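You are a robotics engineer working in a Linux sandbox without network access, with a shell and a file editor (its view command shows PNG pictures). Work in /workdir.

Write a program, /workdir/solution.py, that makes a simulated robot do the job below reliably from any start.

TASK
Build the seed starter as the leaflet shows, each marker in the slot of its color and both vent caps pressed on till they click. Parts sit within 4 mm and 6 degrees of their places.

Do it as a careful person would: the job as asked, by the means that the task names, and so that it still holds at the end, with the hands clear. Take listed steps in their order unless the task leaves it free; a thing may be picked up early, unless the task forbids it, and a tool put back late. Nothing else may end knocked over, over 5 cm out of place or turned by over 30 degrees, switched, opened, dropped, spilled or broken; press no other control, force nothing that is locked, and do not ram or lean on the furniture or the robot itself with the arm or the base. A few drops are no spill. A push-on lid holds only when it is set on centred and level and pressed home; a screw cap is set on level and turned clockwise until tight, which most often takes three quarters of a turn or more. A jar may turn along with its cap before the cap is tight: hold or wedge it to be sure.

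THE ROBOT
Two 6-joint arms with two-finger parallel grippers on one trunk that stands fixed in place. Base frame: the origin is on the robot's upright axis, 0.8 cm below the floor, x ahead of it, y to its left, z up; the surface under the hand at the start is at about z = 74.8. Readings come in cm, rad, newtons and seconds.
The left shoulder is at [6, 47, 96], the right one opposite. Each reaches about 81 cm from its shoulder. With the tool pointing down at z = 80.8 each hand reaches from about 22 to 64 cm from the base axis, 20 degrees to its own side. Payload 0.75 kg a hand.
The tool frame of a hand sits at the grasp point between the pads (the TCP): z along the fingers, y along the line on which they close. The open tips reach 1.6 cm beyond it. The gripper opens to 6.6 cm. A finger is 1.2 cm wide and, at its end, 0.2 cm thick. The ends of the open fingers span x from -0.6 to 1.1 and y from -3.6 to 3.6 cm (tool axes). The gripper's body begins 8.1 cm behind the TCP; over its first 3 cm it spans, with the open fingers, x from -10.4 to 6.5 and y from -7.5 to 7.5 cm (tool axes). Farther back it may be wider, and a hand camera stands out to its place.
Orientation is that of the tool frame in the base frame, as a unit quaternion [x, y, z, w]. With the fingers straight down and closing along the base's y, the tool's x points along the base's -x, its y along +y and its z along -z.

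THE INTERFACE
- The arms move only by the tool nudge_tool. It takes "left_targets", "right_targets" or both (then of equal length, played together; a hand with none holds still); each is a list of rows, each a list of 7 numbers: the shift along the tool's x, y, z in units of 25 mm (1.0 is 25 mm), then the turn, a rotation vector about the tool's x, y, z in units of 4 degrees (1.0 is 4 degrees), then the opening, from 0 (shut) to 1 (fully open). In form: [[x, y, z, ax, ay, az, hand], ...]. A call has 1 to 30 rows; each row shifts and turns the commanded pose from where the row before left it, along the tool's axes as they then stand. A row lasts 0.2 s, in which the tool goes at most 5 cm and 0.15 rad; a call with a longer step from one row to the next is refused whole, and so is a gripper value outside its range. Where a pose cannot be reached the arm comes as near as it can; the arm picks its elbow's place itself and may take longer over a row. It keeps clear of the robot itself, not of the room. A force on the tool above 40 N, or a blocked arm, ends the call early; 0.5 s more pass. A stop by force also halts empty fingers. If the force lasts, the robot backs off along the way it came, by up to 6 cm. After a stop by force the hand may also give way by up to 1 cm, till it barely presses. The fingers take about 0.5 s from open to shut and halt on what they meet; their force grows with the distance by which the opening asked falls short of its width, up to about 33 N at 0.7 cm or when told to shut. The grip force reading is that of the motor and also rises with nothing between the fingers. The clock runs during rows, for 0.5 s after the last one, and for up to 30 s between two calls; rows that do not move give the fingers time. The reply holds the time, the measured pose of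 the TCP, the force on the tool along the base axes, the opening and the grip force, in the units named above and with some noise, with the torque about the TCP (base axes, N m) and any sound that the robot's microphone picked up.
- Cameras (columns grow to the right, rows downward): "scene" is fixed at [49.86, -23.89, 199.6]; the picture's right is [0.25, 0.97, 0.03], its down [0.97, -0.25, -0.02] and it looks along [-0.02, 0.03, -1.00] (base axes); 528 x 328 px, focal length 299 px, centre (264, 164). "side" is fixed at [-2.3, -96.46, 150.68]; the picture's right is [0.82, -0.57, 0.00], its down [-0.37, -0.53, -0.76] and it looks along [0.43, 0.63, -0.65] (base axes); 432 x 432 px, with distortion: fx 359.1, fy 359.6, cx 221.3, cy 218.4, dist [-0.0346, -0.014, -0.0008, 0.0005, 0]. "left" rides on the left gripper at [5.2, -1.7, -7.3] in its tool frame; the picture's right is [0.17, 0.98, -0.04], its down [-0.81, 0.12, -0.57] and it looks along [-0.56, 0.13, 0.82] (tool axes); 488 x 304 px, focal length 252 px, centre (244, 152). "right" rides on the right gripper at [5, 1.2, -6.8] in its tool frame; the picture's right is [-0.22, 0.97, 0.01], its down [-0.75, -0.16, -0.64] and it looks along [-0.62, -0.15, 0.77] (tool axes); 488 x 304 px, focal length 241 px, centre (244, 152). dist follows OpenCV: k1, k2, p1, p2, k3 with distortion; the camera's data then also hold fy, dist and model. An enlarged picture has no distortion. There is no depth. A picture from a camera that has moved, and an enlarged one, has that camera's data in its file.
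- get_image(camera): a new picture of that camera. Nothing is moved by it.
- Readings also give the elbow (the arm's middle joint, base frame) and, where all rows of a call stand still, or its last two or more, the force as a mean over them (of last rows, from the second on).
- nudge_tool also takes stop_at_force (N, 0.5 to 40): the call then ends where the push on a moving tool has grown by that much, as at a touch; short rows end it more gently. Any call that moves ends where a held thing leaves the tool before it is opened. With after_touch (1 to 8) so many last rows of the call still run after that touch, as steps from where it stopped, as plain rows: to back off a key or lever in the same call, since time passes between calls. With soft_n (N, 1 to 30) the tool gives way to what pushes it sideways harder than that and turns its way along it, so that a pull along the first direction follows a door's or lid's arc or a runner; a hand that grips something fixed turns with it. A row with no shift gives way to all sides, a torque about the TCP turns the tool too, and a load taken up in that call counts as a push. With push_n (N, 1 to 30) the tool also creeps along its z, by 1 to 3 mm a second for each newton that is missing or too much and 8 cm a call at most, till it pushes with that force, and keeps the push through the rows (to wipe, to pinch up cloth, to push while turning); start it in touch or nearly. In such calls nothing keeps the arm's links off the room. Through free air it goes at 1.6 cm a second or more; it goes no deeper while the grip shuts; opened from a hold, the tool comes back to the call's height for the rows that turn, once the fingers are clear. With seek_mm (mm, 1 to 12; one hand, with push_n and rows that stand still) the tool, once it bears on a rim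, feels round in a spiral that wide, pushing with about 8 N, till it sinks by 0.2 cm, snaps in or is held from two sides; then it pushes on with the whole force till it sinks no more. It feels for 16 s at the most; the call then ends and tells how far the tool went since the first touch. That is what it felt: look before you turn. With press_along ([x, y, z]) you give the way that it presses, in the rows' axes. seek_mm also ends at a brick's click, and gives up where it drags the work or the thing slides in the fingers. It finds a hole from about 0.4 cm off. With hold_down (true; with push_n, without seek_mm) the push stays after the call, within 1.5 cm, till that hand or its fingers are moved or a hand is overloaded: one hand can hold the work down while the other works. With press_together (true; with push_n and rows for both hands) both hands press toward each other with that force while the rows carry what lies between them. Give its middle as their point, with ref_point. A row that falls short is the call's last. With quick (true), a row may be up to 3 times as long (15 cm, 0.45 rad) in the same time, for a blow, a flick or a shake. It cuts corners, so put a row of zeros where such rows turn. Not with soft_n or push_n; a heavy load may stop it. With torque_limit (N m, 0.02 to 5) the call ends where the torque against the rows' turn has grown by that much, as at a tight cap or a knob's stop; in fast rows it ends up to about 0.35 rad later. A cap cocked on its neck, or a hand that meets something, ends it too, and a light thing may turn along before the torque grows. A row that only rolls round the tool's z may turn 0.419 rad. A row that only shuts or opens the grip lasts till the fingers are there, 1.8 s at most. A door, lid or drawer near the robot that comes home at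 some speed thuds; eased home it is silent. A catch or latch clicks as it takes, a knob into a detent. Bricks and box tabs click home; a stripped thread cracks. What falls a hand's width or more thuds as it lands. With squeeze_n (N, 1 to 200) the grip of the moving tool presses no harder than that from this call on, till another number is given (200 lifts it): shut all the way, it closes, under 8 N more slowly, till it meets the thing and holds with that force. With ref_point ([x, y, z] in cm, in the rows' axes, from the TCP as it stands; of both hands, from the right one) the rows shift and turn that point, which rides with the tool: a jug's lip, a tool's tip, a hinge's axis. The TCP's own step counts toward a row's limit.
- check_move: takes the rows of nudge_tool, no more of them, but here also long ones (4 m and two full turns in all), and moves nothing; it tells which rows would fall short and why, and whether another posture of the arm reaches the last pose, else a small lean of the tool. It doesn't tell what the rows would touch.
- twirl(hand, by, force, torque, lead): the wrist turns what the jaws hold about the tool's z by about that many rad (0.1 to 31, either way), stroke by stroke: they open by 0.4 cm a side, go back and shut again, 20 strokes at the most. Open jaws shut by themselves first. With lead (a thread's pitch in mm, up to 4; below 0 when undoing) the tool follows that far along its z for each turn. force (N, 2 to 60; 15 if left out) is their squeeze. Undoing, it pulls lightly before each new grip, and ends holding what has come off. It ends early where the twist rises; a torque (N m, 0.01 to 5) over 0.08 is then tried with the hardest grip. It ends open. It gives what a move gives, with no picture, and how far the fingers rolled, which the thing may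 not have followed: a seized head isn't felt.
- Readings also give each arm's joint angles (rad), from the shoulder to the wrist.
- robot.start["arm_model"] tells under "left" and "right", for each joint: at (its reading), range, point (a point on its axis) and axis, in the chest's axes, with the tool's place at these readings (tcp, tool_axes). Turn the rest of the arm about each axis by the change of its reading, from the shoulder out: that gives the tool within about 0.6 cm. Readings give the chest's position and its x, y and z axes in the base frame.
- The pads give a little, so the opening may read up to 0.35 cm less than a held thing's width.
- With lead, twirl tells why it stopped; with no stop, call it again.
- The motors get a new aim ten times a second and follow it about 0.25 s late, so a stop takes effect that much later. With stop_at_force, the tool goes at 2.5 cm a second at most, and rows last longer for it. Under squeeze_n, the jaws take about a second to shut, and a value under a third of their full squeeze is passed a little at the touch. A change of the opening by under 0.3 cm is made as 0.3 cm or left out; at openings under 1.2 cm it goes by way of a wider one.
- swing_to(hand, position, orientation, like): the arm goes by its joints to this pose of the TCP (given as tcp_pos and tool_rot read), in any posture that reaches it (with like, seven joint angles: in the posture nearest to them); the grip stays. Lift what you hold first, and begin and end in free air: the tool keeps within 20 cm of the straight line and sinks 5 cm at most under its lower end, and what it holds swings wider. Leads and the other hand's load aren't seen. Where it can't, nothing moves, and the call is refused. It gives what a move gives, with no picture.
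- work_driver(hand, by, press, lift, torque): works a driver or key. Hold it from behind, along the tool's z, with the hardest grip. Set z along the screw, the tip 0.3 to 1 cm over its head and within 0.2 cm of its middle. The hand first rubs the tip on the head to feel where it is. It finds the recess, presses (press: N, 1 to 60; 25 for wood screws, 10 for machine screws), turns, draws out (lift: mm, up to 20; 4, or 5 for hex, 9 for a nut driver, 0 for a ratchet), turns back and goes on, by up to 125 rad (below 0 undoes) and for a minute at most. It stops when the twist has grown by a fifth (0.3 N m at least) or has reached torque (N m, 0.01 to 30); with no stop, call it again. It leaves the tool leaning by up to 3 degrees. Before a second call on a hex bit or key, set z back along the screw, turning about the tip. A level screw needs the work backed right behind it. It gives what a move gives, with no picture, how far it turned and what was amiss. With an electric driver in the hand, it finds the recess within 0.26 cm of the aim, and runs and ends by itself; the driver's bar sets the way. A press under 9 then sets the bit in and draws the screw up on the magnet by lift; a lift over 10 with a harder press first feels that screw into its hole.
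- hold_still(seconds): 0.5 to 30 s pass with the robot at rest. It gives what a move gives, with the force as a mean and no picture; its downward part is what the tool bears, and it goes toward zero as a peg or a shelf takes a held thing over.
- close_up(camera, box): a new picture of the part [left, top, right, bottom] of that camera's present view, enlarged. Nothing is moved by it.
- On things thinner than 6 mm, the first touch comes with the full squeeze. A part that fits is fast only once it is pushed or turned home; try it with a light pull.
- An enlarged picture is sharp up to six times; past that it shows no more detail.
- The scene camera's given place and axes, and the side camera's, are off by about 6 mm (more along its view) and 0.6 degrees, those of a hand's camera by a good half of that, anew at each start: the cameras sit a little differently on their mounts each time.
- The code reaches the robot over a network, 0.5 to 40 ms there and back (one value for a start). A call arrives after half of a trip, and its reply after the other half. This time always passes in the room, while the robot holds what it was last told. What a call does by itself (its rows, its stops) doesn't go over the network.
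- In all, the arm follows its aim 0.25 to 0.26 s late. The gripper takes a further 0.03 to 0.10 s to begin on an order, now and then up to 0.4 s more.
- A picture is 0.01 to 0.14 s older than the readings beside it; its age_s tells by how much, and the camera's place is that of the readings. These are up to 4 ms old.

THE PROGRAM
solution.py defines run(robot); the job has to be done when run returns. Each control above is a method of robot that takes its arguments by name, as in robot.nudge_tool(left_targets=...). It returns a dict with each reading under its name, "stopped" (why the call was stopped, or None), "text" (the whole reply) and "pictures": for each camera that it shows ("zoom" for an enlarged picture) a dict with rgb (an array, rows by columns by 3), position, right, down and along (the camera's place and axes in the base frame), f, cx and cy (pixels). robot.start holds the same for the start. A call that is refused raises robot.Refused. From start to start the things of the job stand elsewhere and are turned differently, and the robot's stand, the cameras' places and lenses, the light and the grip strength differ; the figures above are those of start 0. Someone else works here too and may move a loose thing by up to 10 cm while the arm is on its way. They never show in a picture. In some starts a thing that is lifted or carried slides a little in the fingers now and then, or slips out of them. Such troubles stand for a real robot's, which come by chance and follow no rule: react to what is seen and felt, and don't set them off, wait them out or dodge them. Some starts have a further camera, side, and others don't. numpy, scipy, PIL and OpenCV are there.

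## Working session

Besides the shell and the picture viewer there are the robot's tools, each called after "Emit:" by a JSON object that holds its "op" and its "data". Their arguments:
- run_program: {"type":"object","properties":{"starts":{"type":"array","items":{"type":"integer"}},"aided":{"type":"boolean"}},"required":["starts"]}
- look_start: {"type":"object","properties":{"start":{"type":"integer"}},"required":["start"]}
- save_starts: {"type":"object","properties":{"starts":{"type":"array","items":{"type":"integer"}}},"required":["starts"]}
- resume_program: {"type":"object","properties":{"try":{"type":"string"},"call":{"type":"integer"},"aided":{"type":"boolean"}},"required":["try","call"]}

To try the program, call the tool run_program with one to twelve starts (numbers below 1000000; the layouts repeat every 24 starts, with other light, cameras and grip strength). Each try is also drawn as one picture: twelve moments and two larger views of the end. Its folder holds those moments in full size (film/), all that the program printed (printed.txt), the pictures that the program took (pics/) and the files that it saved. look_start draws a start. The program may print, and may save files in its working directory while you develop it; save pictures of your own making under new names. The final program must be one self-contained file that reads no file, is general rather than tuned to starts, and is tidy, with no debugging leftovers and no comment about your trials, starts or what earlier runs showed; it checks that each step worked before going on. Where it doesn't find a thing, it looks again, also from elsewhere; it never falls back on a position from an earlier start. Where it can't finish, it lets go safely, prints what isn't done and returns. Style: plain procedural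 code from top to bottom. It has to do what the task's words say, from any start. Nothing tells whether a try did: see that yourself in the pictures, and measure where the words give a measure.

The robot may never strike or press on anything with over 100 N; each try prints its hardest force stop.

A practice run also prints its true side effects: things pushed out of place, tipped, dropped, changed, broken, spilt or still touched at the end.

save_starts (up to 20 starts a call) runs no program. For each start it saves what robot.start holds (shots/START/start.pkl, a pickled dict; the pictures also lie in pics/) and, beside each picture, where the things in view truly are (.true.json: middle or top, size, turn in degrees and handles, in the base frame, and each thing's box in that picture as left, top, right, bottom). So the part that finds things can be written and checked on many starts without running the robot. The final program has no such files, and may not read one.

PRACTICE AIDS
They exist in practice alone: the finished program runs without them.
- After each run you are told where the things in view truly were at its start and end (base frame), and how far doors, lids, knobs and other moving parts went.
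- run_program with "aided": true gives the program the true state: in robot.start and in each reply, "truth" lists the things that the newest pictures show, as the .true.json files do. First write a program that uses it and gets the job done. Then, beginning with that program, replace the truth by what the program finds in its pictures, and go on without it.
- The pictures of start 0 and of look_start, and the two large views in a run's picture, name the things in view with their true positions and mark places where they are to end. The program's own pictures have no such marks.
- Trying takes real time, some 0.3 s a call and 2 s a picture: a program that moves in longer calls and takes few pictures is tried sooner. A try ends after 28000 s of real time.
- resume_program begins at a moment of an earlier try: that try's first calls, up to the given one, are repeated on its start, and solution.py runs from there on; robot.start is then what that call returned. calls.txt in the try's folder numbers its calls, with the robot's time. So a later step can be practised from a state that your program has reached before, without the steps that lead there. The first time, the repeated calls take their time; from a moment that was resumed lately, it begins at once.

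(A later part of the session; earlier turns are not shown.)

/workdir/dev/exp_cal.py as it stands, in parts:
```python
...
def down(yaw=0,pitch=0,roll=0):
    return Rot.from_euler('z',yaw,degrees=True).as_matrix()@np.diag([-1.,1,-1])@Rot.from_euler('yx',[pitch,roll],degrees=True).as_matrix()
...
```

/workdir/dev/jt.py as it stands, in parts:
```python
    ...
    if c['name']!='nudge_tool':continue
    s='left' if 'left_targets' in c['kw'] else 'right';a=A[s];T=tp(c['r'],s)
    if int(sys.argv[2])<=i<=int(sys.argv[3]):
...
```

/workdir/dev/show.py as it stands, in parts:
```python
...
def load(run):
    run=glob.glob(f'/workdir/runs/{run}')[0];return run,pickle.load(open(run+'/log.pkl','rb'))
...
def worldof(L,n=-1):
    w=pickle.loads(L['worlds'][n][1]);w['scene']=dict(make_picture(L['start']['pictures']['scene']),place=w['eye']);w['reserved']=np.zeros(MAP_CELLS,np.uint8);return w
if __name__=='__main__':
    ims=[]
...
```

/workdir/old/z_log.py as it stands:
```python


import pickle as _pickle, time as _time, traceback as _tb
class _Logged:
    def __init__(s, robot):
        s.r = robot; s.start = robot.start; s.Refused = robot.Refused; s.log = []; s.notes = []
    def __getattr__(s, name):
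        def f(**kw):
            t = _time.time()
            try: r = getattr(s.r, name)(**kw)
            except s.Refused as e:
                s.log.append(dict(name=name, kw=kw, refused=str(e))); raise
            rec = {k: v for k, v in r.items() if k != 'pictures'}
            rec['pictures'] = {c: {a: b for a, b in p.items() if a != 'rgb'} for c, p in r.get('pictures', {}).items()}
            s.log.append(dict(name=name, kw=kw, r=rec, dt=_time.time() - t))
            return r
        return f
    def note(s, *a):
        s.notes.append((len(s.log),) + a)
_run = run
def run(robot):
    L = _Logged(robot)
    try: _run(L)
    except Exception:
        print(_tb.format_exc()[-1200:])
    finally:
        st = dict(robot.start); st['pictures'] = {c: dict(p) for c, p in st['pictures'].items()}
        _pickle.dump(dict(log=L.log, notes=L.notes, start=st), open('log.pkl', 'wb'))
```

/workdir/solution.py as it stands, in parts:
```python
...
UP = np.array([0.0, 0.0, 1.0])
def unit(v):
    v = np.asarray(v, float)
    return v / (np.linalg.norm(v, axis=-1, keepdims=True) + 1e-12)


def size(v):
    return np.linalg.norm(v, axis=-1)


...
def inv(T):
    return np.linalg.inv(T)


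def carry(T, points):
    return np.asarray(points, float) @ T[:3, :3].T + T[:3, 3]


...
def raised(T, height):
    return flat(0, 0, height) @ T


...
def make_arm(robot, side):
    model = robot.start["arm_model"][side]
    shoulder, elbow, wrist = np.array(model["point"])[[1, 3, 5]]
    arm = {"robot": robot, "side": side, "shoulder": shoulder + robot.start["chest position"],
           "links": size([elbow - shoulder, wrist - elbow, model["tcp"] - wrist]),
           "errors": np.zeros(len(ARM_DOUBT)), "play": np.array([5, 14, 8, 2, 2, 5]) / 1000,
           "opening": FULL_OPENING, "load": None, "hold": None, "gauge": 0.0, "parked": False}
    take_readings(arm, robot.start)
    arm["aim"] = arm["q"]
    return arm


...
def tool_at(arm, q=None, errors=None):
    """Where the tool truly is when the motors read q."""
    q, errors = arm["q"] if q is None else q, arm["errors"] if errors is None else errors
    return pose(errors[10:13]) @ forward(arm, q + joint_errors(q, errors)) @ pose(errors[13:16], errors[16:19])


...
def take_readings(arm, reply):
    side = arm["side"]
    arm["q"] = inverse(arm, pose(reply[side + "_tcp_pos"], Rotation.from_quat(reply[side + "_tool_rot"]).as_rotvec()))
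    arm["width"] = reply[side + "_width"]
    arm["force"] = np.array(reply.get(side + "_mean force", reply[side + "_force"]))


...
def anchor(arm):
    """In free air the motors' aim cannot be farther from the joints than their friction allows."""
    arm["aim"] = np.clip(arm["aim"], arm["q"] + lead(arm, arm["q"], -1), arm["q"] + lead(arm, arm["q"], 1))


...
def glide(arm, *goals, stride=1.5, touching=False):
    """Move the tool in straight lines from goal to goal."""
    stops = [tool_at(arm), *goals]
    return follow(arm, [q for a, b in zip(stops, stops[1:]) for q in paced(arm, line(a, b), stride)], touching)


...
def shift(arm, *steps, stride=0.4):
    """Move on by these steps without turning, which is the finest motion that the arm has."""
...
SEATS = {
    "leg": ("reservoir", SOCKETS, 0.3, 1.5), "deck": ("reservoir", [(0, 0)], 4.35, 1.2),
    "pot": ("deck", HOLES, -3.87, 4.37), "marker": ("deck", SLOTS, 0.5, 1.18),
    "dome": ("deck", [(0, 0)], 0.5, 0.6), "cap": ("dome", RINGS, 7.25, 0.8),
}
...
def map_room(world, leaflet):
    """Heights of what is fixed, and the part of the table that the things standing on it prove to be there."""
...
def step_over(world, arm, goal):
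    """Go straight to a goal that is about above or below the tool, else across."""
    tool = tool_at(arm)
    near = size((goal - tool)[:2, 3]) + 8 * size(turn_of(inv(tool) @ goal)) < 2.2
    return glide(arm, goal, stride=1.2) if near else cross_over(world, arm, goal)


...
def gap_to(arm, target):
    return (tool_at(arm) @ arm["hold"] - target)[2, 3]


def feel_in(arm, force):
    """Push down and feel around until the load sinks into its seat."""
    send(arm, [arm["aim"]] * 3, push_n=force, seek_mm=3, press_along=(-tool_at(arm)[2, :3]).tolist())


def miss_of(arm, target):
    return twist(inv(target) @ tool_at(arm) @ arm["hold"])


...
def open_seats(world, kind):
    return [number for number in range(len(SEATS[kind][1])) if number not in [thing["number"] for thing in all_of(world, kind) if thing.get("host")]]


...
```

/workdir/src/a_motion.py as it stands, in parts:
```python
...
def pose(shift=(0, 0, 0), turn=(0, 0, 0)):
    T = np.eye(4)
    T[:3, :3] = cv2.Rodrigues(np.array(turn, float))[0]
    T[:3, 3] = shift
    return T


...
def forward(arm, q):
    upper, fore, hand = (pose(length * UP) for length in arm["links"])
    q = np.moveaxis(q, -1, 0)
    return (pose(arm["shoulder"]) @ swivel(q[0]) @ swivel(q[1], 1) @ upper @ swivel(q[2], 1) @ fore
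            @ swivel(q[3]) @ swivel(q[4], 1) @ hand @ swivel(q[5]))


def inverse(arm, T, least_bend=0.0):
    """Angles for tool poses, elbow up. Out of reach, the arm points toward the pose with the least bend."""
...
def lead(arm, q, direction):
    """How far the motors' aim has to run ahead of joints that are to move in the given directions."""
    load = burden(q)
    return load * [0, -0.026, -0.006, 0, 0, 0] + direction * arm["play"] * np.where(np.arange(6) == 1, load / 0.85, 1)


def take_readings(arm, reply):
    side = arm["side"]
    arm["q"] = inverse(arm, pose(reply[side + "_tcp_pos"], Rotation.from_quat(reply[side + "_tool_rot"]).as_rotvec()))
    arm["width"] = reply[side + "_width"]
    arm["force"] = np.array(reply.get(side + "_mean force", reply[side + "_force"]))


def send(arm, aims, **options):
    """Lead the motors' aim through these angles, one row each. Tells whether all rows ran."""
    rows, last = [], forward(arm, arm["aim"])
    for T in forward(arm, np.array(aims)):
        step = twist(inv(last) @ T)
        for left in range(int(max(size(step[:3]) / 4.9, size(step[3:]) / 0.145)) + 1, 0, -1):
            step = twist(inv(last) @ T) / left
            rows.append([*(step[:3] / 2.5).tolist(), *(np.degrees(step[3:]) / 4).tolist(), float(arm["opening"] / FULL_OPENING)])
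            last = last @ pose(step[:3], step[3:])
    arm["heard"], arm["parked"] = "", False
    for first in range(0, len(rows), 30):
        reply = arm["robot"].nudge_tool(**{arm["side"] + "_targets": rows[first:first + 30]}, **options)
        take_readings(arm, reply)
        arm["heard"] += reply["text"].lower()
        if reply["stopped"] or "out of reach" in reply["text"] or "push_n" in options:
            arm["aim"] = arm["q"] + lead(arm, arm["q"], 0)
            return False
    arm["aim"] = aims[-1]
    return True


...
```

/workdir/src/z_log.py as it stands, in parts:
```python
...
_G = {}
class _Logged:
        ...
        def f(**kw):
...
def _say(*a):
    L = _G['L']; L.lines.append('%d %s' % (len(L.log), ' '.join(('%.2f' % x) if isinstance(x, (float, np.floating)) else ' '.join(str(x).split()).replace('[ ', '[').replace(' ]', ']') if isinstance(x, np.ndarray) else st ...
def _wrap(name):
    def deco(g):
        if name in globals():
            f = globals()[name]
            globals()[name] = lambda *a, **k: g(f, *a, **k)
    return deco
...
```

```bash
cd /workdir; ./t 027_2 "PICK \(red\|yellow\|lime\|orange\|pink\|blue\)" 90 "SURVEY"
```

```text
397 PICK red right [33 -42] lean .38 w .28 to 0
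400 fit#163 spot .93 13 [-.27 .22 0] [3.9 1.2 -1.3]
402 fit#164 spot .77 23 [.06 .12 0] [1.2 -1.3 -1.3]
404 picked width .16
406 fit#165 load .88 22 [-.16 -.01 0] [.2 1.6 -.2]
410 fit#167 load .86 68 [-.01 .04 .04] [.8 -1.5 0]
410 fit#169 hand .69 65 [.04 -.34 .01] [-.2 -.3 0]
410 fit#170 hand .82 40 [0 .02 0] [0 0 0]
412 slant [.26 -.01 1.82 0 0 0]
413 down .55 [-.06 .08 .8 0 .01 0] [-4 -4 2]
414 down 0 [-.22 .12 .14 0 .01 -.01] [1 0 3]
415 fit#171 load .90 18 [.13 -.04 -.02] [-.5 -1.3 .2]
415 fit#172 load .95 21 [.49 -.14 .03] [-2 -6.5 .3]
415 seated [-.1 .12 .16 -.01 -.01 0]
420 fit#173 place .22 20 [0 -.07 -.14] [.2 0 .2]
420 place ok
420 PICK lime right [31 -50] lean .13 w .28 to 2
422 fit#174 spot .00 0 [-.14 1.14 0] [0 0 0]
422 PICK FAILED width 2.07
422 put_back FAILED
434 PICK lime right [30 -50] lean .13 w .28 to 2
436 fit#175 spot .91 20 [-.44 -.1 -.01] [-4.3 -.7 3.5]
438 fit#176 spot .88 23 [.26 -.17 -.02] [-3 1.5 -2.3]
440 picked width .16
442 fit#177 load .90 19 [.1 0 -.01] [-.2 -.6 -.4]
445 fit#179 load .68 48 [0 -.03 -.01] [-.4 .1 .3]
445 fit#180 load .65 48 [.05 -.05 -.15] [-.5 .2 .4]
445 fit#181 hand .84 133 [-.1 -.33 -.03] [-.1 -.4 0]
445 fit#182 hand .96 45 [-.02 -.04 0] [0 0 0]
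447 slant [.04 -.17 1.9 -.01 -.01 0]
448 down .55 [.19 -.31 .98 -.02 -.02 0] [2 1 3]
449 TEXT the right : [.22, -.02, -.64] | stop 3 (right hand): it sank SYNC
449 felt [.37 -.76 -.05 -.03 -.03 -.01] [2 0 7]
450 fit#183 load .83 15 [-.02 -.01 0] [-.1 .3 .2]
450 fit#184 load .84 16 [-.73 .1 .16] [1.3 10 .4]
450 seated [.34 -.76 -.03 -.03 -.03 -.01]
455 fit#185 place .62 32 [0 -.07 -.2] [-2.7 .5 -.3]
455 place ok
455 PICK pink right [31 -46] lean .13 w .28 to 4
457 fit#186 spot .95 20 [-.07 .1 -.02] [-3.5 -.9 3.6]
459 fit#187 spot 1.00 25 [0 -.19 0] [-3.4 0 -2.2]
462 picked width .16
464 fit#188 load .86 19 [-.08 .02 0] [.1 1.4 -.2]
467 fit#190 load .59 40 [.03 -.04 -.02] [-.5 -1.1 .2]
467 fit#191 load .63 40 [.43 -.17 .01] [-1.9 -7.2 -1.4]
467 fit#192 hand .59 96 [0 -.11 -.05] [-.1 -.2 0]
467 fit#193 hand .98 54 [.01 -.01 0] [0 0 0]
469 slant [-.39 -.2 1.84 0 0 0]
470 down .55 [.17 -.03 .71 0 0 0] [-4 -4 2]
471 down 0 [.37 -.1 .05 0 -.01 0] [-1 -1 4]
472 fit#194 load .72 13 [.05 0 .01] [.1 -.6 0]
472 fit#195 load .62 13 [-.72 -.05 -.08] [-.4 6.5 -2.5]
472 seated [.44 -.13 .09 0 -.02 0]
477 fit#196 place .29 23 [-.01 -.07 -.27] [-1.1 -1.4 .1]
477 place ok
477 PICK yellow right [36 -31] lean .13 w .28 to 1
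479 fit#197 spot 1.00 21 [-.15 .44 -.03] [-1.5 -.3 .7]
481 fit#198 spot 1.00 26 [-.07 .02 -.02] [-.1 .3 -.4]
483 picked width .16
485 fit#199 load .95 21 [.04 0 0] [-.1 -.3 -.4]
485 fit#200 load .94 17 [.53 -.14 -.07] [-1.9 -6.5 -1.5]
488 fit#201 load .89 59 [-.04 -.04 -.01] [-.6 .4 -.1]
488 fit#202 load .57 43 [.06 -.08 -.25] [-.8 -2.2 -1.8]
488 fit#203 hand .82 128 [.09 -.06 .02] [.1 -.4 .1]
488 fit#204 hand .98 58 [-.01 0 0] [0 0 0]
490 slant [-.29 -.05 1.69 0 0 0]
491 down .55 [.21 -.21 .88 0 -.01 0] [-1 -1 2]
492 TEXT the right : [.27, -.02, -.61] | stop 3 (right hand): it sank SYNC
492 felt [.5 -.67 0 -.02 -.02 -.01] [2 0 7]
493 fit#205 load .95 18 [-.01 0 0] [.1 0 .1]
493 fit#206 load .86 19 [-.75 .13 .24] [1.8 9.6 -.1]
493 seated [.5 -.71 .01 -.02 -.03 -.01]
498 fit#207 place .42 32 [0 0 -.03] [.2 -.6 -.1]
498 place ok
498 PICK blue right [34 -39] lean .13 w .28 to 5
500 fit#208 spot 1.00 21 [-.14 .25 -.01] [-1.9 -.1 1.2]
502 fit#209 spot 1.00 26 [-.07 -.03 -.02] [-1.1 .6 .2]
504 picked width .16
506 fit#210 load .86 19 [-.1 .02 -.02] [0 1.1 -.4]
506 fit#211 load .90 19 [.02 -.01 -.13] [-.4 -1.1 -1.3]
509 fit#212 load .64 41 [.05 -.03 -.02] [-.4 -1.2 0]
509 fit#213 load .75 43 [.59 -.24 .16] [-2.8 -1.7 -2.5]
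509 fit#214 hand .49 85 [.27 -.16 .16] [0 .1 -.3]
509 fit#215 hand .61 43 [.03 -.19 0] [0 0 0]
511 slant [-.3 -.26 1.93 0 0 0]
512 down .55 [.27 -.18 .87 0 -.01 0] [-2 -3 4]
513 TEXT the right : [-.11, .27, -.61] | stop 3 (right hand): it sank SYNC
513 felt [.68 -.05 .08 0 -.02 0] [-4 -4 9]
514 fit#216 load .78 14 [-.02 0 0] [0 .2 -.2]
514 fit#217 load .76 16 [-.69 -.05 .15] [-.5 9.4 -2.4]
```

```bash
cd /workdir && python3 dev/show.py 027_2 163 164 167z 171 173z 174 179z 183 185z 190z 196z 207z
```

```text
(no output)
```

View /workdir/pics/a.png

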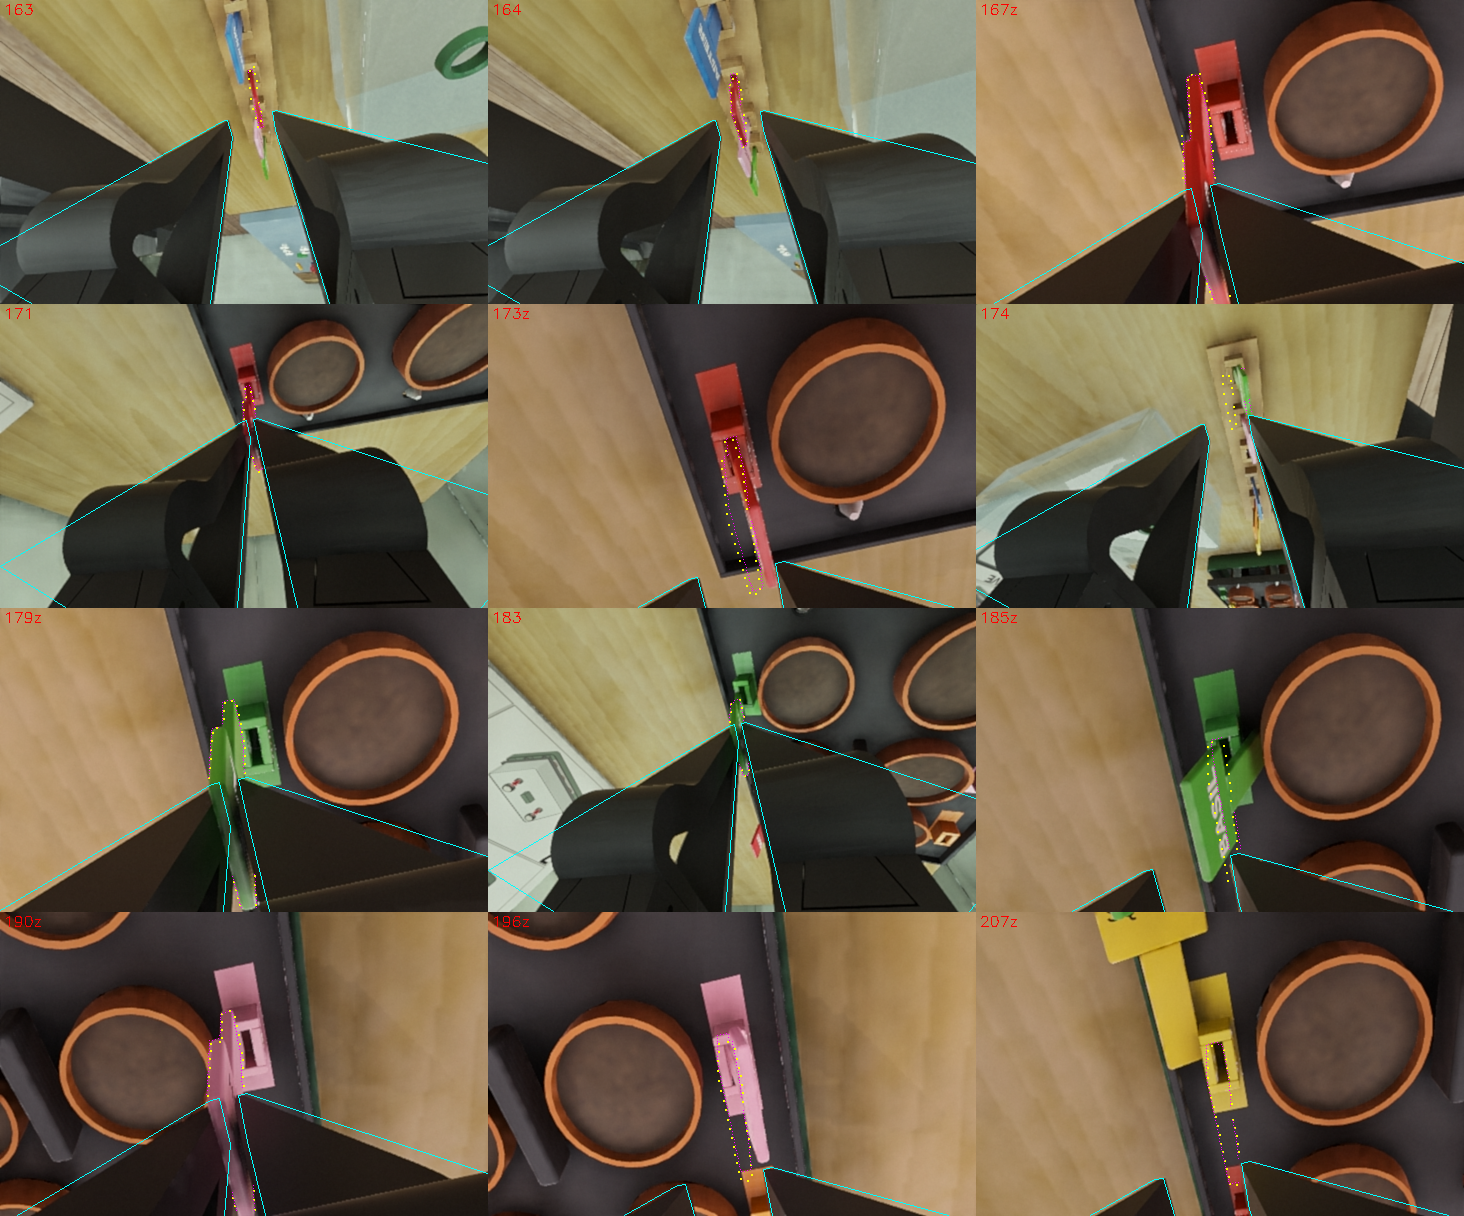

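```bash
cd /workdir && ./t 027_1 "PICK deck" 200 "fit#\|slant\|picked\|place ok" | cut -c1-120 | head -90; echo; ./t 027_6 "PICK deck" 200 "fit#\|slant\|picked\|place ok" | cut -c1-120 | head -70
```

```text
222 PICK deck left [65 32] lean .38 w 4.75 to 0
240 down .59 [.05 .05 .76 -.01 0 0] [-8 9 0]
241 down 0 [-.02 .18 -.05 0 0 0] [-6 6 2]
242 seated [-.01 .16 -.03 -.01 0 0]
256 SURVEY 22
256 PICK pot right [37 14] lean .62 w 4.75 to 0
271 down 2.77 [.22 .17 3.19 0 0 0] [-2 -2 2]
272 down 0 [.29 .42 .15 0 -.01 0] [1 1 2]
273 seated [.31 .4 .19 0 0 0]
278 PICK pot left [34 26] lean .50 w 4.75 to 1
294 down 2.77 [.3 .11 3.27 0 0 0] [-2 2 1]
295 down 0 [.35 .14 .07 0 0 0] [-3 3 2]
296 seated [.33 .1 .11 0 .01 0]
301 PICK pot left [30 38] lean .50 w 4.75 to 2
315 down 2.77 [.29 .31 3.39 0 0 -.01] [-1 0 2]
316 down 0 [.21 .34 .2 0 0 -.01] [0 -2 4]
317 seated [.19 .31 .23 0 0 -.01]
322 PICK pot left [49 17] lean .38 w 4.75 to 3
338 down 2.77 [.14 -.18 3.07 .01 .01 0] [-6 6 1]
339 down 0 [.29 -.11 .26 0 .01 0] [-2 0 2]
340 TEXT the left : [.04, -.11, -.41]
340 felt [.56 -.32 -.51 -.01 -.02 .02] [-1 1 9]
341 seated [.03 .02 0 .02 .01 .01]
346 PICK pot left [48 26] lean .25 w 4.75 to 4
363 down 2.77 [.45 -.25 3.33 -.01 -.01 0] [1 -2 2]
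364 down 0 [.38 -.16 .15 -.01 0 0] [-1 0 3]
365 seated [.34 -.08 .21 0 0 0]
370 PICK pot left [44 38] lean .13 w 4.75 to 5
384 down 2.77 [.57 -.28 3.33 0 -.01 0] [1 -2 3]
385 down 0 [.52 -.24 .15 0 -.01 -.01] [-1 -1 2]
386 seated [.45 -.21 .21 0 0 -.01]
400 SURVEY 22
400 PICK orange right [42 -30] lean .50 w .28 to 3
416 down .57 [-.09 -.45 .83 .01 0 0] [1 0 4]
417 down 0 [-.32 -.65 .82 0 .01 .01] [2 2 6]
418 TEXT the right : [-.02, .24, -.49] | stop 3 (right hand): it sank SYNC
418 felt [-.48 -.99 .14 -.01 .02 .01] [1 2 7]
419 seated [-.41 -1 .12 -.01 .01 .01]
424 PICK pink right [46 -41] lean .25 w .28 to 4
440 down .57 [-.24 -.2 1.09 0 .01 0] [2 4 3]
441 TEXT the right : [-.09, .35, -.71] | stop 3 (right hand): it sank SYNC
441 felt [-.51 -.84 .2 -.01 .03 .01] [2 2 7]
442 seated [-.48 -.86 .17 -.02 .02 .01]
447 PICK red right [45 -37] lean .25 w .28 to 0
463 down .57 [-.46 -.22 .99 0 .01 0] [4 2 2]
464 TEXT the right : [.12, -.09, -.53] | stop 3 (right hand): it sank SYNC
464 felt [-.91 -.09 .22 0 .03 0] [2 0 8]
465 seated [-1.03 -.1 .18 0 .06 .01]
470 PICK yellow right [40 -26] lean .13 w .28 to 1
484 down .57 [-.06 .11 .63 0 .01 0] [-3 -2 2]
485 down 0 [-.19 -.04 -.09 0 .01 0] [0 0 4]
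486 seated [-.11 -.07 -.08 -.01 -.01 0]
491 PICK blue right [43 -33] lean .13 w .28 to 5
506 down .57 [-.11 -.22 .94 0 0 .01] [-3 -6 2]
507 TEXT the right : [-.05, .24, -.6] | stop 3 (right hand): it sank SYNC
507 felt [-.36 -.81 .02 -.01 .02 .01] [0 -1 7]
508 seated [-.33 -.81 .01 0 .01 .01]
513 PICK lime right [47 -44] lean .13 w .28 to 2
528 down .57 [0 0 .61 0 0 0] [-2 -4 3]
529 down 0 [-.08 -.08 .02 0 0 .01] [-1 -2 6]
530 seated [-.09 -.08 .02 .01 -.01 .01]
544 SURVEY 22
544 PICK dome right [63 -38] lean .25 w 1.42 to 0
562 down .02 [1.43 -.81 1.81 0 -.06 -.01] [4 -2 20]
563 TEXT the right : [-1.29, 1.5, -1.16] | heard: thud, thud | stop 3 (right hand): it sank SYNC
563 felt [.89 .99 .69 -.01 -.07 -.04] [1 -4 10]
564 TEXT the right : [.24, .24, .0]
564 felt [1.64 1.23 .67 0 -.09 -.02] [0 -1 9]
575 down .02 [.28 .04 .19 0 -.01 0] [-1 -2 1]
576 down 0 [.36 .12 0 0 -.01 0] [0 -1 4]
577 seated [.27 .14 0 .01 0 0]
591 SURVEY 22 cap(37,7)
591 PICK cap right [56 -19] lean .38 w 3.04 to 1
608 down .21 [.29 .38 .91 .01 -.01 .01] [2 2 3]
609 TEXT the right : [-.17, -.09, -.16]
609 felt [.25 .42 .42 .02 -.03 0] [1 1 10]
610 TEXT the right : [.25, .16, -.38]
610 felt [.54 .58 .03 .04 -.03 .03] [1 1 10]
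611 seated [.86 .73 -.43 .16 -.25 .02]
612 pressed [.7 .51 -.72 .14 -.25 .01] [1 2 24]
613 TEXT stop 7 (right hand): the force on the tool passed its limit at 40 N (the readings are from after the stop); the
613 pressed [.69 .5 -.65 .14 -.25 0] [-3 -3 1]
614 pressed [.67 .53 -.75 .14 -.25 0] [7 8 33]
619 PICK cap left [37 7] lean .25 w 3.04 to 0
636 down .21 [.05 -.29 .53 0 0 0] [-4 4 2]
637 TEXT the left : [-.08, .11, -.06]
637 felt [.26 -.38 -.1 -.04 -.02 .02] [0 1 10]
638 seated [.26 -.37 -.11 -.03 -.02 .02]
639 TEXT heard: snap
639 pressed [.26 -.26 -.14 -.03 -.03 .01] [8 -11 27]

223 PICK deck left [71 37] lean .50 w .84 to 0
239 down .71 [-.01 -.06 .81 0 0 0] [-7 6 0]
240 down 0 [-.05 -.24 -.05 0 0 0] [-5 3 2]
241 seated [-.04 -.25 -.09 0 0 0]
257 SURVEY 22
257 PICK pot left [66 17] lean .50 w 5.24 to 3
274 down 3.06 [.41 -.26 3.61 -.01 -.01 0] [-1 1 2]
275 down 0 [.4 -.22 .06 -.01 -.01 0] [-3 4 3]
276 seated [.33 -.23 .05 -.01 0 0]
281 PICK pot left [54 25] lean .25 w 5.24 to 4
295 down 3.06 [.55 -.37 4.09 -.02 -.01 0] [0 -3 6]
296 TEXT the left : [.02, -.14, -.81]
296 felt [.66 -.49 3.26 -.02 -.02 .01] [-3 2 9]
297 TEXT the left : [-.56, .22, -.82] | stop 3 (left hand): it sank SYNC
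297 felt [.03 -.37 2.45 -.01 -.01 -.01] [-2 2 10]
298 TEXT the left : [-.19, .0, -.56] | stop 3 (left hand): it sank SYNC
298 felt [.2 -.68 1.95 -.03 -.04 -.01] [-1 1 8]
312 place FAILED
320 set_down ok
320 put_back FAILED
331 SURVEY 22
331 PICK pot left [53 20] lean .38 w 5.24 to 4
354 down 3.06 [.29 -.52 3.86 -.02 -.01 .01] [3 -3 4]
355 TEXT the left : [-.18, -.1, -.87] | stop 3 (left hand): it sank SYNC
355 felt [.21 -.79 2.92 -.03 -.02 .01] [-1 1 9]
356 TEXT the left : [-.52, .11, -.75] | stop 3 (left hand): it sank SYNC
356 felt [.14 -1.19 2.31 -.07 -.05 .01] [1 0 9]
357 TEXT the left : [-.17, .02, -1.27] | stop 3 (left hand): it sank SYNC
357 felt [.36 -1.66 1.19 -.1 -.07 .01] [0 1 8]
371 place FAILED
374 set_down FAILED
375 TEXT stop 2 (left hand): the force on the tool changed by as much as was asked; the commanded pose now lies on the r
378 put_back FAILED
389 SURVEY 22 pot(59,17)
389 PICK pot left [59 17] lean .38 w 5.24 to 4
411 down 3.06 [.38 -.21 3.46 0 0 0] [1 -2 2]
412 down 0 [.46 .08 .2 0 0 .01] [0 -1 3]
413 seated [-.05 .43 .21 .06 .08 .01]
418 PICK pot left [46 26] lean .25 w 5.24 to 5
436 down 3.06 [.22 -.16 3.12 0 -.01 0] [-7 5 -1]
437 down 0 [.5 -.28 .1 -.01 -.01 0] [1 -2 2]
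438 seated [.48 -.26 .11 -.01 -.01 0]
443 PICK pot left [37 21] lean .13 w 5.24 to 2
445 PICK FAILED width 6.41
445 put_back FAILED
456 SURVEY 22 pot(35,16)
456 PICK pot left [47 36] lean .13 w 5.24 to 2
470 down 3.06 [.2 -.4 3.61 -.01 0 0] [1 -2 2]
471 down 0 [.17 -.29 .11 -.01 0 -.01] [0 1 2]
472 seated [.1 -.28 .11 0 .01 -.01]
477 PICK pot left [35 16] lean .13 w 5.24 to 1
496 down 3.06 [.17 -.82 4.51 -.03 -.01 0] [-1 0 12]
497 TEXT the left : [-.08, -.03, -.84]
497 felt [.04 -.92 3.64 -.05 0 -.02] [-2 1 10]
498 TEXT the left : [-.45, .12, -.99] | stop 3 (left hand): it sank SYNC
498 felt [-.34 -.61 2.67 -.04 .01 -.03] [-2 2 10]
499 TEXT the left : [-.42, .23, -1.48] | stop 3 (left hand): it sank SYNC
499 felt [-.41 -.02 1.18 -.02 -.01 -.04] [-4 5 8]
515 down 3.06 [.2 -.5 4.08 -.02 0 -.01] [0 -3 7]
516 TEXT the left : [-.27, .12, -.56] | stop 3 (left hand): it sank SYNC
516 felt [-.02 -.15 3.54 -.01 0 -.01] [-2 0 9]
517 TEXT the left : [-.24, -.19, -3.57] | stop 3 (left hand): it sank SYNC
517 felt [-.31 -.34 -.05 -.01 0 -.02] [-4 4 7]
518 seated [-.31 -.31 -.05 -.01 0 -.02]
523 PICK pot left [49 52] lean .13 w 5.24 to 0
540 down 3.06 [1.1 -.42 4.58 -.01 -.03 -.01] [-4 -2 8]
541 TEXT the left : [-.03, -.05, -.95]
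541 felt [1.22 -.48 3.64 -.01 -.05 -.03] [-3 -3 9]
542 TEXT the left : [.06, -.16, -.65] | stop 3 (left hand): it sank SYNC
542 felt [1.42 -.51 3 -.01 -.05 -.04] [-4 -5 9]
```

```bash
cd /workdir/dev; cat > jt2.py <<'E'
"""lags (aim - q) per call, aim chained from the last sync"""
from show import *
def tp(r,s):return pose(r[s+'_tcp_pos'],Rotation.from_quat(r[s+'_tool_rot']).as_rotvec())
def chain(L,A):
    aim={s:tp(L['start'],s) for s in A};out={}
    for i,c in enumerate(L['log'],1):
        if c['name']!='nudge_tool':continue
        s='left' if 'left_targets' in c['kw'] else 'right';a=A[s];T=tp(c['r'],s);a0=inverse(a,aim[s])
        for r in c['kw'][s+'_targets']:aim[s]=aim[s]@pose(2.5*np.array(r[:3]),np.radians(4*np.array(r[3:6])))
        q=inverse(a,T)
        if c['r']['stopped'] or 'push_n' in c['kw']:aim[s]=forward(a,q+lead(a,q,0))
        out[i]=(s,inverse(a,aim[s]),q,a0,len(c['kw'][s+'_targets']),c['r']['clock'])
    return out
if __name__=='__main__':
    run,L=load(sys.argv[1].replace('_','_start'));w=worldof(L);A={a['side']:a for a in w['arms']};o=chain(L,A)
    for s in A:print(s,(1000*A[s]['play']).round(1))
    for i in map(int,sys.argv[2:]):
        for j in range(i-2,i+2):
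            s,aim,q,a0,n,t=o[j];print(j,n,'daim',(1000*(aim-a0)).round().astype(int),'lag',(1000*(aim-q-lead(A[s],q,0))).round().astype(int),q[:5].round(1) if j==i else '')
E
python3 jt2.py 027_1 271 294 315 363 384 484 528
```

```text
left [ 6.9 18.   8.1  2.   2.   5. ]
right [ 5.3 14.3  4.   2.   2.   5. ]
269 7 daim [  43  132 -203  -96   49  139] lag [  6  10  -1   1 -12  -1] 
270 4 daim [  8  20 -27  -6 -15  19] lag [  5  10 -11   6  -5  -3] 
271 8 daim [  7  45 -24  13 -22 -12] lag [  5  12  -2   8  -8 -11] [0.6 0.9 1.1 0.6 0.6]
272 9 daim [ -2  58   6  62 -52 -73] lag [  2  12   0   8  -2 -11] 
292 11 daim [ -15  246 -409   35  160  -64] lag [-13  11  42 -14 -24   6] 
293 4 daim [ 20  26 -45  -9   8  18] lag [ -2   9  31 -18 -28  16] 
294 8 daim [  2  48 -39  -2  -9   3] lag [ -3   5  52 -15 -36  14] [-0.9  1.2  0.6 -0.   0.9]
295 9 daim [  0  43  23  -3 -66   5] lag [ -3   0  64 -18 -44  17] 
313 10 daim [  47  223 -389  -60  152  102] lag [ -2   0  55 -11 -40   3] 
314 4 daim [  7  23 -33  -8 -14  19] lag [  0   1  43 -13 -38  14] 
315 8 daim [  4  35 -27  -1  -8   3] lag [ -1   1  60  -9 -39   1] [-1.1  1.2  0.6  0.2  0.9]
316 9 daim [  0  44  22  12 -65 -19] lag [ -2   4  55  -9 -37   2] 
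361 8 daim [ -22  108 -160   11   53  -56] lag [  4 -11  -7  10  -1 -15] 
362 4 daim [ 20  22 -38  -7   5  18] lag [ 16 -14 -21   1  -4  -7] 
363 8 daim [  4  40 -13  -2 -27   6] lag [ 14 -14  -5   6  -4  -7] [-0.9  1.1  0.8 -0.   1.1]
364 9 daim [  0  42  28  -2 -70   3] lag [ 12 -12  -7   8  -6  -4] 
382 5 daim [  14   62 -109   -1   35   17] lag [ 13 -10 -26  10   3  -6] 
383 4 daim [  7  23 -26  -5  -3   7] lag [ 16  -5 -37   6   8  -6] 
384 8 daim [  7  43 -22  -1 -21   6] lag [ 14 -10  -8   5   1  -7] [-1.   1.1  0.7  0.   1.3]
385 9 daim [  1  39  33   1 -71  -2] lag [ 14  -9 -11   7   1 -11] 
482 4 daim [-21 -39  47   9 -47 -14] lag [ -5 -19   7   4  -6  -1] 
483 4 daim [ 17  45 -15   0  -8  17] lag [  4  16 -13   4   9   7] 
484 6 daim [  5  23  -1   0 -22   4] lag [ 7 14 -7  3  4  6] [0.7 1.  0.9 0.  1.1]
485 4 daim [  0  12  11   0 -23  -1] lag [ 5 14  1  4  0  6] 
526 4 daim [-31 -38  55  -5 -77 -23] lag [ -9 -15   6   4  -1 -15] 
527 4 daim [ 14  45 -15   3 -13  14] lag [  4  12 -10   5   3   1] 
528 6 daim [  8  31 -14  -1 -18   8] lag [ 2  9 -4  8 -4 -2] [0.8 0.8 1.3 0.  1. ]
529 4 daim [  0  16   8   1 -24  -1] lag [  2  13   3   7 -14  -2] 
```

```bash
cd /workdir && cat > mk <<'E'
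#!/bin/bash
# mk [RUN_START CALL]: with arguments, the program resumes from the world noted at that call
cd /workdir; cat src/[a-y]_*.py src/z_log.py > solution.py
if [ -n "$1" ]; then python3 - "$@" >> solution.py <<'P'
import sys,pickle,zlib,base64
L=pickle.load(open('/workdir/runs/%s/log.pkl'%sys.argv[1].replace('_','_start'),'rb'))
w=[w for n,w in L['worlds'] if n==int(sys.argv[2])][-1]
sc=dict(L['start']['pictures']['scene']);sc['rgb']=sc['rgb']*0
print('_RES=%r'%base64.b64encode(zlib.compress(pickle.dumps((w,sc,L['start']['arm_model'])))))
print('''_w,_sc,_am=_pickle.loads(__import__('zlib').decompress(__import__('base64').b64decode(_RES)))
_G['start']=dict(pictures=dict(scene=_sc),arm_model=_am)
def get_bearings(world):
    w=_pickle.loads(_w);world['scene']['place']=w.pop('eye');_G['world']=world
    for a,b in zip(world['arms'],w.pop('arms')):a.update(b);take_readings(a,a['robot'].start);anchor(a)
    world.update(w);map_room(world,None);return True''')
P
fi
python3 -m pyflakes solution.py 2>/dev/null | grep -v "redefinition\|_" | head; python3 -c "import ast;ast.parse(open('/workdir/solution.py').read())"
E
./ed <<'E'
ed('z', "s.start = robot.start;", "s.start = dict(robot.start, **_G.get('start', {}));", "st = dict(robot.start);", "st = dict(L.start);",
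 "for _n in ('place', 'set_down', 'slide', 'put_back',", "@_wrap('send')\ndef _(f, arm, aims, **k):\n    r = f(arm, aims, **k); _G['L'].log[-1].update(aim=aims[-1], q=arm['q']); return r\nfor _n in ('place', 'set_down', 'slide',")
ed('i', ('def lower_into', 'def lookout'), '''def home_in(world, arm, mouth, bite):
    """Bring the load's foot through the mouth. No joint turns back on this slanting way, so their play does not tell."""
    goal = mouth @ inv(arm["hold"])
    reach = carry(goal, -arm["links"][2] * UP) - arm["shoulder"]
    outward = unit(reach * [1, 1, 0])
    sinking, aside = outward * max(0, reach[2]) / size(reach[:2]) - UP, outward + np.cross(UP, outward)
    far, near, close = [pose(-height * sinking - offset * aside) for height, offset in ((1.6, 0.6), (1.0, 0.35), (0.4, 0.1))]
    if not (step_over(world, arm, far @ goal) and glide(arm, near @ goal, stride=0.7)):
        return False
    _B = np.array([outward, np.cross(UP, outward), UP])
    _say('   near', _B @ (tool_at(arm) @ arm["hold"] - near @ mouth)[:3, 3], miss_of(arm, mouth)[3:])
    if not shift(arm, (close @ mouth - tool_at(arm) @ arm["hold"])[:3, 3], stride=0.2):
        return False
    _say('   close', _B @ (tool_at(arm) @ arm["hold"] - close @ mouth)[:3, 3])
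    done = shift(arm, (mouth - tool_at(arm) @ arm["hold"])[:3, 3] - 0.1 * sinking, (0.1 + bite) * sinking, stride=0.2)
    _say('   bite', _B @ ((tool_at(arm) @ arm["hold"] - mouth)[:3, 3] - bite * sinking), 'miss', miss_of(arm, mouth)[:3], arm["force"].round())
    return done


def lower_into(world, arm, target, depth):
    """Set the load into its seat; if it lands on the rim, feel for the way in. Tells whether it is down."""
    kind = arm["load"]["kind"]
    if not home_in(world, arm, raised(target, depth), 0.55):
        return False
    if gap_to(arm, target) < depth - 0.3:
        glide(arm, raised(target, -0.4) @ inv(arm["hold"]), stride=0.7, touching=True)
        _say('   down', miss_of(arm, target), arm["force"].round())
    for _ in range(0 if kind == "marker" else 3):
        level = gap_to(arm, target)
        if level > 0.3:
            feel_in(arm, 10)
            _say('   felt', miss_of(arm, target), arm["force"].round())
            if gap_to(arm, target) > level - 0.15:
                break
    return gap_to(arm, target) < 0.3


''', '''            if gap_to(arm, target) < 0.4:
''', '''            if gap_to(arm, target) < 0.4 and size(miss_of(arm, target)[:2]) < 0.55:
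''', '''    for _ in range(4):
        target = line_up''', '''    for _ in range(8):
        target = line_up''')
ed('y', 'for kind in SEATS)', 'for kind in SEATS if open_seats(world, kind))')
E
./mk 027_1 400; sed -n '399,402p' runs/027_start1/calls.txt | cut -c1-100;  ./t 027_1 "PICK dome" 200 | grep fit# | cut -c1-90 | head -40
```

```text
399 555.9 s close_up
400 555.9 s close_up
401 564.9 s nudge_tool
402 564.9 s get_image
546 fit#237 spot 1.00 187 [-.06 -.15 .3] [0 -.1 -.1]
550 fit#238 spot .94 131 [-.06 -.02 .03] [0 .1 .1]
556 fit#239 load .92 127 [.02 .02 .07] [0 .2 .2]
558 fit#241 load .84 112 [.04 -.02 -.01] [-.2 -.1 0]
559 fit#243 above .63 45 [-.27 -.17 0] [0 0 .1]
559 fit#244 recheck .90 27 [0 -.25 0] [0 0 -.2]
568 fit#245 load .77 106 [-.52 -.04 .1] [-.4 4.5 -.7]
568 fit#246 load .89 65 [-.69 -.16 .26] [-1.3 5.1 -.4]
569 fit#247 above .81 56 [-.43 -.24 0] [0 0 .2]
569 fit#248 recheck .89 17 [.03 -.08 0] [0 0 -.4]
571 fit#249 load .88 86 [-.17 -.12 .14] [-.9 .5 .2]
572 fit#251 above .66 49 [-.24 -.15 0] [0 0 .1]
572 fit#252 recheck .95 41 [-.02 -.07 0] [0 0 -.3]
577 fit#253 load .88 63 [-.08 .03 0] [.2 .5 .1]
582 fit#255 place .74 163 [.05 -.01 .02] [0 -.3 .2]
593 fit#256 spot .65 31 [.14 .04 -.22] [0 .1 0]
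596 fit#257 spot .69 41 [.05 .02 -.09] [-.1 .1 0]
602 fit#258 load .74 40 [-.06 -.04 .01] [-.4 .4 0]
602 fit#259 load .77 40 [-.14 -.09 .08] [-1.7 1.6 .2]
605 fit#260 load .71 132 [-.06 -.04 .05] [-1 1.4 0]
605 fit#262 hand 1.00 72 [.32 .19 -.03] [.3 -.4 .2]
605 fit#263 hand 1.00 25 [0 -.01 0] [0 0 0]
611 fit#264 load .19 10 [-.11 -.06 -.1] [-.3 .4 0]
611 fit#265 load .50 30 [.28 .12 -.47] [7.1 -12.3 0]
619 fit#266 place .24 50 [-.12 -.06 .38] [1 -7.3 0]
622 fit#267 spot .69 34 [.13 -.17 -.17] [0 0 0]
625 fit#268 spot .72 43 [0 -.05 -.07] [0 0 0]
630 fit#269 load .43 23 [.16 -.25 .14] [-2.4 -1.5 -.1]
633 fit#271 load .51 93 [-.01 .01 -.01] [1.2 .8 0]
633 fit#272 load .33 83 [.12 -.25 -.02] [-31.4 -2.1 -1.3]
633 fit#273 hand .90 100 [-.4 .04 -.14] [0 -.3 -.2]
633 fit#274 hand .96 48 [-.01 .01 0] [0 0 0]
638 fit#275 load .62 32 [0 0 -.01] [.3 .1 0]
646 fit#277 place .47 89 [-.07 -.25 .01] [1.1 .7 0]
```

Emit:
{"op": "resume_program", "data": {"try": "027_start1", "call": 400}}

```text
start 1: the program ran to its end; ended at 1842 s after 867 calls; force stops 8, the hardest at 46 N; side effects: none; picture: runs/028_start1/film.png
truly, at the start (base frame, cm): water reservoir middle [55.4, -1.9, 75.2], turned 21.0 degrees; deck leg middle [45.5, -17.0, 76.2], turned -149.0 degrees; deck leg middle [38.4, -14.7, 76.2], turned -141.0 degrees; deck leg middle [39.0, -39.8, 76.2], turned -147.0 degrees; deck leg middle [38.0, -32.1, 76.2], turned -177.0 degrees; pot deck middle [64.5, 32.2, 75.0], turned -69.0 degrees; sown pot middle [33.6, 25.9, 76.7], turned 4.0 degrees; tomato marker middle [44.8, -36.7, 77.2], turned -69.0 degrees; sown pot middle [47.1, 26.7, 76.7], turned -57.0 degrees; squash marker middle [40.5, -25.6, 77.2], turned -69.0 degrees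; sown pot middle [29.0, 38.0, 76.7], turned -142.0 degrees; basil marker middle [47.4, -44.2, 77.2], turned -69.0 degrees; sown pot middle [48.4, 17.0, 76.7], turned 171.0 degrees; carrot marker middle [41.9, -29.3, 77.2], turned -69.0 degrees; sown pot middle [36.5, 14.7, 76.7], turned -12.0 degrees; radish marker middle [45.9, -40.5, 77.2], turned -69.0 degrees
truly, at the end (base frame, cm): water reservoir middle [45.7, -1.2, 75.2], turned 23.0 degrees; deck leg middle [37.6, -8.3, 76.6], turned -148.0 degrees; deck leg middle [34.9, -2.0, 76.6], turned -94.0 degrees; deck leg middle [56.4, -0.4, 76.6], turned -58.0 degrees; deck leg middle [53.8, 5.9, 76.6], turned -94.0 degrees; pot deck middle [45.7, -1.1, 79.1], turned -157.0 degrees; sown pot middle [47.1, -4.2, 77.1], turned -58.0 degrees; tomato marker middle [54.2, -4.7, 81.0], turned 23.0 degrees; sown pot middle [44.4, 2.0, 77.1], turned -74.0 degrees; squash marker middle [48.2, -7.2, 81.0], turned 23.0 degrees; sown pot middle [41.2, -6.7, 77.1], turned 104.0 degrees; basil marker middle [40.5, -10.1, 79.4], turned 107.0 degrees; sown pot middle [50.4, 4.5, 77.1], turned 176.0 degrees; carrot marker middle [49.1, 7.5, 81.0], turned 23.0 degrees; sown pot middle [53.0, -1.8, 77.1], turned -4.0 degrees; radish marker middle [42.9, 5.4, 81.0], turned 23.0 degrees
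```

```bash
cd /workdir && ./t 028_1 "PICK" 400 "fit#\|picked" | cut -c1-110 | awk '/near/{printf "%s ",$0;next} /close/{$1="";printf "%s ",$0;next} {print}' | head -75
```

```text
8 PICK orange right [42 -30] lean .50 w .28 to 3
24 near [-.29 .01 -.07] [0 -.01 0]  close [.12 -.03 -.1] 26 bite [.2 .12 .52] miss [-.16 -.24 -.03] [-2 -4 2]
33 near [-.34 .03 -1.03] [.01 -.02 0]  close [.04 -.04 -.12] 35 bite [.12 0 .48] miss [-.15 -.1 -.07] [-6 -8 2]
42 near [-.32 -.21 -.52] [.01 -.01 -.01]  close [-.09 .02 -.19] 44 bite [.23 0 .33] miss [-.25 -.16 -.22] [-10 -14 3]
51 near [-.34 -.04 -1.39] [.01 -.01 0]  close [.07 -.05 .06] 53 bite [.18 .1 .71] miss [-.15 -.22 .16] [-6 -8 2]
60 near [-.31 .06 -1.08] [.01 -.02 -.01]  close [.05 -.19 .22] 62 bite [.04 .01 -.66] miss [-.09 -.06 -1.21] [7 9 1]
63 down [-.08 -.06 -.16 0 0 -.01] [4 5 0]
64 seated [.08 -.02 -.15 .01 -.03 -.01]
69 place ok
69 PICK pink right [46 -41] lean .25 w .28 to 4
84 near [-.39 .03 -.46] [0 -.02 0]  close [-.15 -.24 -.01] 86 bite [.44 -.32 .47] miss [-.61 -.01 -.08] [-2 -3 3]
93 near [-.37 .12 -.08] [.01 -.01 0]  close [-.01 -.11 -.16] 95 bite [.02 -.01 .02] miss [-.09 -.05 -.53] [-8 -13 0]
96 down [-.17 -.06 -.11 0 .01 0] [9 12 -1]
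97 seated [.01 -.08 -.13 0 -.03 0]
102 place ok
102 PICK red right [45 -37] lean .25 w .28 to 0
116 near [-.34 -.16 -.32] [.01 -.01 0]  close [.16 -.06 .02] 118 bite [.04 .03 .14] miss [-.1 -.06 -.41] [-9 -8 1]
119 down [-.22 -.21 .08 0 .01 0] [5 4 -1]
120 seated [-.05 -.21 .09 0 -.03 0]
125 place ok
125 PICK yellow right [41 -26] lean .13 w .28 to 1
139 near [-.17 -.16 -.35] [.01 -.01 .01]  close [.13 .07 .05] 141 bite [.19 -.05 .48] miss [-.28 -.05 -.07] [-2 -2 3]
148 near [-.5 -.07 -.25] [0 -.01 0]  close [-.08 -.3 .11] 150 bite [.26 -.14 .33] miss [-.38 .01 -.22] [-2 -1 4]
157 near [-.42 .09 -.06] [0 -.01 0]  close [-.08 -.09 -.12] 159 bite [.18 .17 .4] miss [-.2 -.25 -.15] [-8 -8 4]
166 near [-.35 -.11 -.15] [0 -.01 0]  close [.09 0 -.21] 168 bite [-.02 .02 .16] miss [-.06 -.04 -.39] [-6 -6 1]
169 down [-.13 -.07 -.13 0 .01 -.01] [1 0 3]
170 seated [.04 -.07 -.12 0 -.03 -.01]
175 place ok
175 PICK blue right [43 -33] lean .13 w .28 to 5
189 near [-.13 -.07 -.3] [.01 -.01 0]  close [-.06 -.03 -.09] 191 bite [-.06 -.03 .37] miss [-.04 0 -.18] [-5 -9 3]
198 near [-.17 -.07 -.2] [0 0 0]  close [-.05 .01 .04] 200 bite [.21 .09 .31] miss [-.19 -.25 -.24] [-5 -9 4]
207 near [-.21 -.07 .21] [.01 0 0]  close [-.07 .06 .01] 209 bite [.18 .03 .32] miss [-.2 -.18 -.23] [-5 -10 3]
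216 near [-.36 -.1 -.16] [.01 0 0]  close [.11 .05 -.19] 218 bite [.1 0 .38] miss [-.16 -.11 -.17] [-4 -6 4]
225 near [-.26 -.1 -.21] [0 0 .01]  close [-.13 .01 -.15] 227 bite [.15 .09 .36] miss [-.14 -.21 -.19] [-4 -9 3]
234 near [-.42 -.02 -.14] [.01 -.01 0]  close [.02 -.15 .04] 236 bite [.27 .07 .33] miss [-.25 -.27 -.22] [-5 -9 3]
243 near [-.38 .02 -.26] [0 0 0]  close [.04 .15 .02] 245 bite [.18 .09 .33] miss [-.17 -.23 -.22] [-5 -8 3]
252 near [-.22 -.03 -.33] [.01 0 .01]  close [-.24 -.04 -.18] 254 bite [.32 .08 .42] miss [-.28 -.31 -.13] [-1 -3 2]
256 place FAILED
264 set_down ok
273 SURVEY 22 reservoir(45,-4) leg(53,3) leg(56,-3) deck(45,-4) pot(52,-5) pot(46,-7) pot(50,2) pot(44,-1) ora
273 PICK blue right [40 -26] lean .13 w .28 to 5
288 near [-.18 0 -.32] [.01 0 0]  close [-.1 -.13 -.01] 290 bite [.01 .09 .11] miss [-.02 -.12 -.44] [-3 -8 1]
291 down [-.19 -.23 -.21 -.01 0 -.01] [1 1 3]
292 seated [-.19 -.27 -.22 -.01 .01 -.01]
297 place ok
297 PICK lime right [48 -44] lean .13 w .28 to 2
311 near [-.21 -.01 -.28] [0 -.01 0]  close [-.12 -.12 -.19] 313 bite [.02 .06 .49] miss [-.09 -.1 -.06] [-6 -6 4]
320 near [-.52 -.04 -.33] [0 -.01 0]  close [.18 .08 .09] 322 bite [.09 -.01 .36] miss [-.18 -.07 -.19] [-4 -5 4]
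329 near [-.36 -.24 -.06] [.01 0 0]  close [.17 .14 .02] 331 bite [.01 .03 .26] miss [-.09 -.07 -.29] [-4 -5 3]
338 near [-.24 .11 -.23] [0 -.01 0]  close [.04 -.05 -.03] 340 bite [-.06 .03 .3] miss [-.03 -.04 -.25] [-5 -6 3]
347 near [-.01 -.09 -.07] [0 .01 -.01]  close [-.22 -.05 -.25] 349 bite [.26 .02 .47] miss [-.32 -.15 -.08] [-4 -5 5]
356 near [-.35 -.05 -.19] [0 -.01 0]  close [.09 -.29 -.14] 358 bite [.21 -.27 .5] miss [-.39 .13 -.05] [-5 -6 5]
368 near [-.12 -.02 -.36] [.01 0 0]  close [-.34 -.09 -.09] 370 bite [.02 .11 .14] miss [-.05 -.14 -.41] [-4 -5 2]
371 down [-.21 .04 -.05 0 .01 0] [-1 1 6]
372 seated [-.28 .04 0 -.01 .01 -.01]
377 place ok
386 SURVEY 22 leg(54,3) leg(56,-3) pot(53,-5) red(54,-8) yellow(48,-10)
386 PICK dome right [63 -38] lean .25 w 1.42 to 0
401 near [-.32 -.34 -.38] [0 0 0]  close [-.46 -.63 .05] 403 bite [.22 -.51 .61] miss [.53 -.29 .06] [-7 -9 10]
404 TEXT the right : [-.19, -.09, -.34]
404 felt [.21 -.04 .29 .01 .01 .01] [-2 -1 9]
405 seated [.51 -.08 .28 0 -.03 0]
410 place ok
419 SURVEY 22
419 PICK cap right [56 -19] lean .38 w 3.04 to 1
442 place FAILED
450 set_down ok
459 SURVEY 22
459 PICK cap right [53 -16] lean .38 w 3.04 to 1
480 place FAILED
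488 set_down ok
497 SURVEY 22
497 PICK cap right [53 -16] lean .38 w 3.04 to 1
518 place FAILED
527 set_down ok
```

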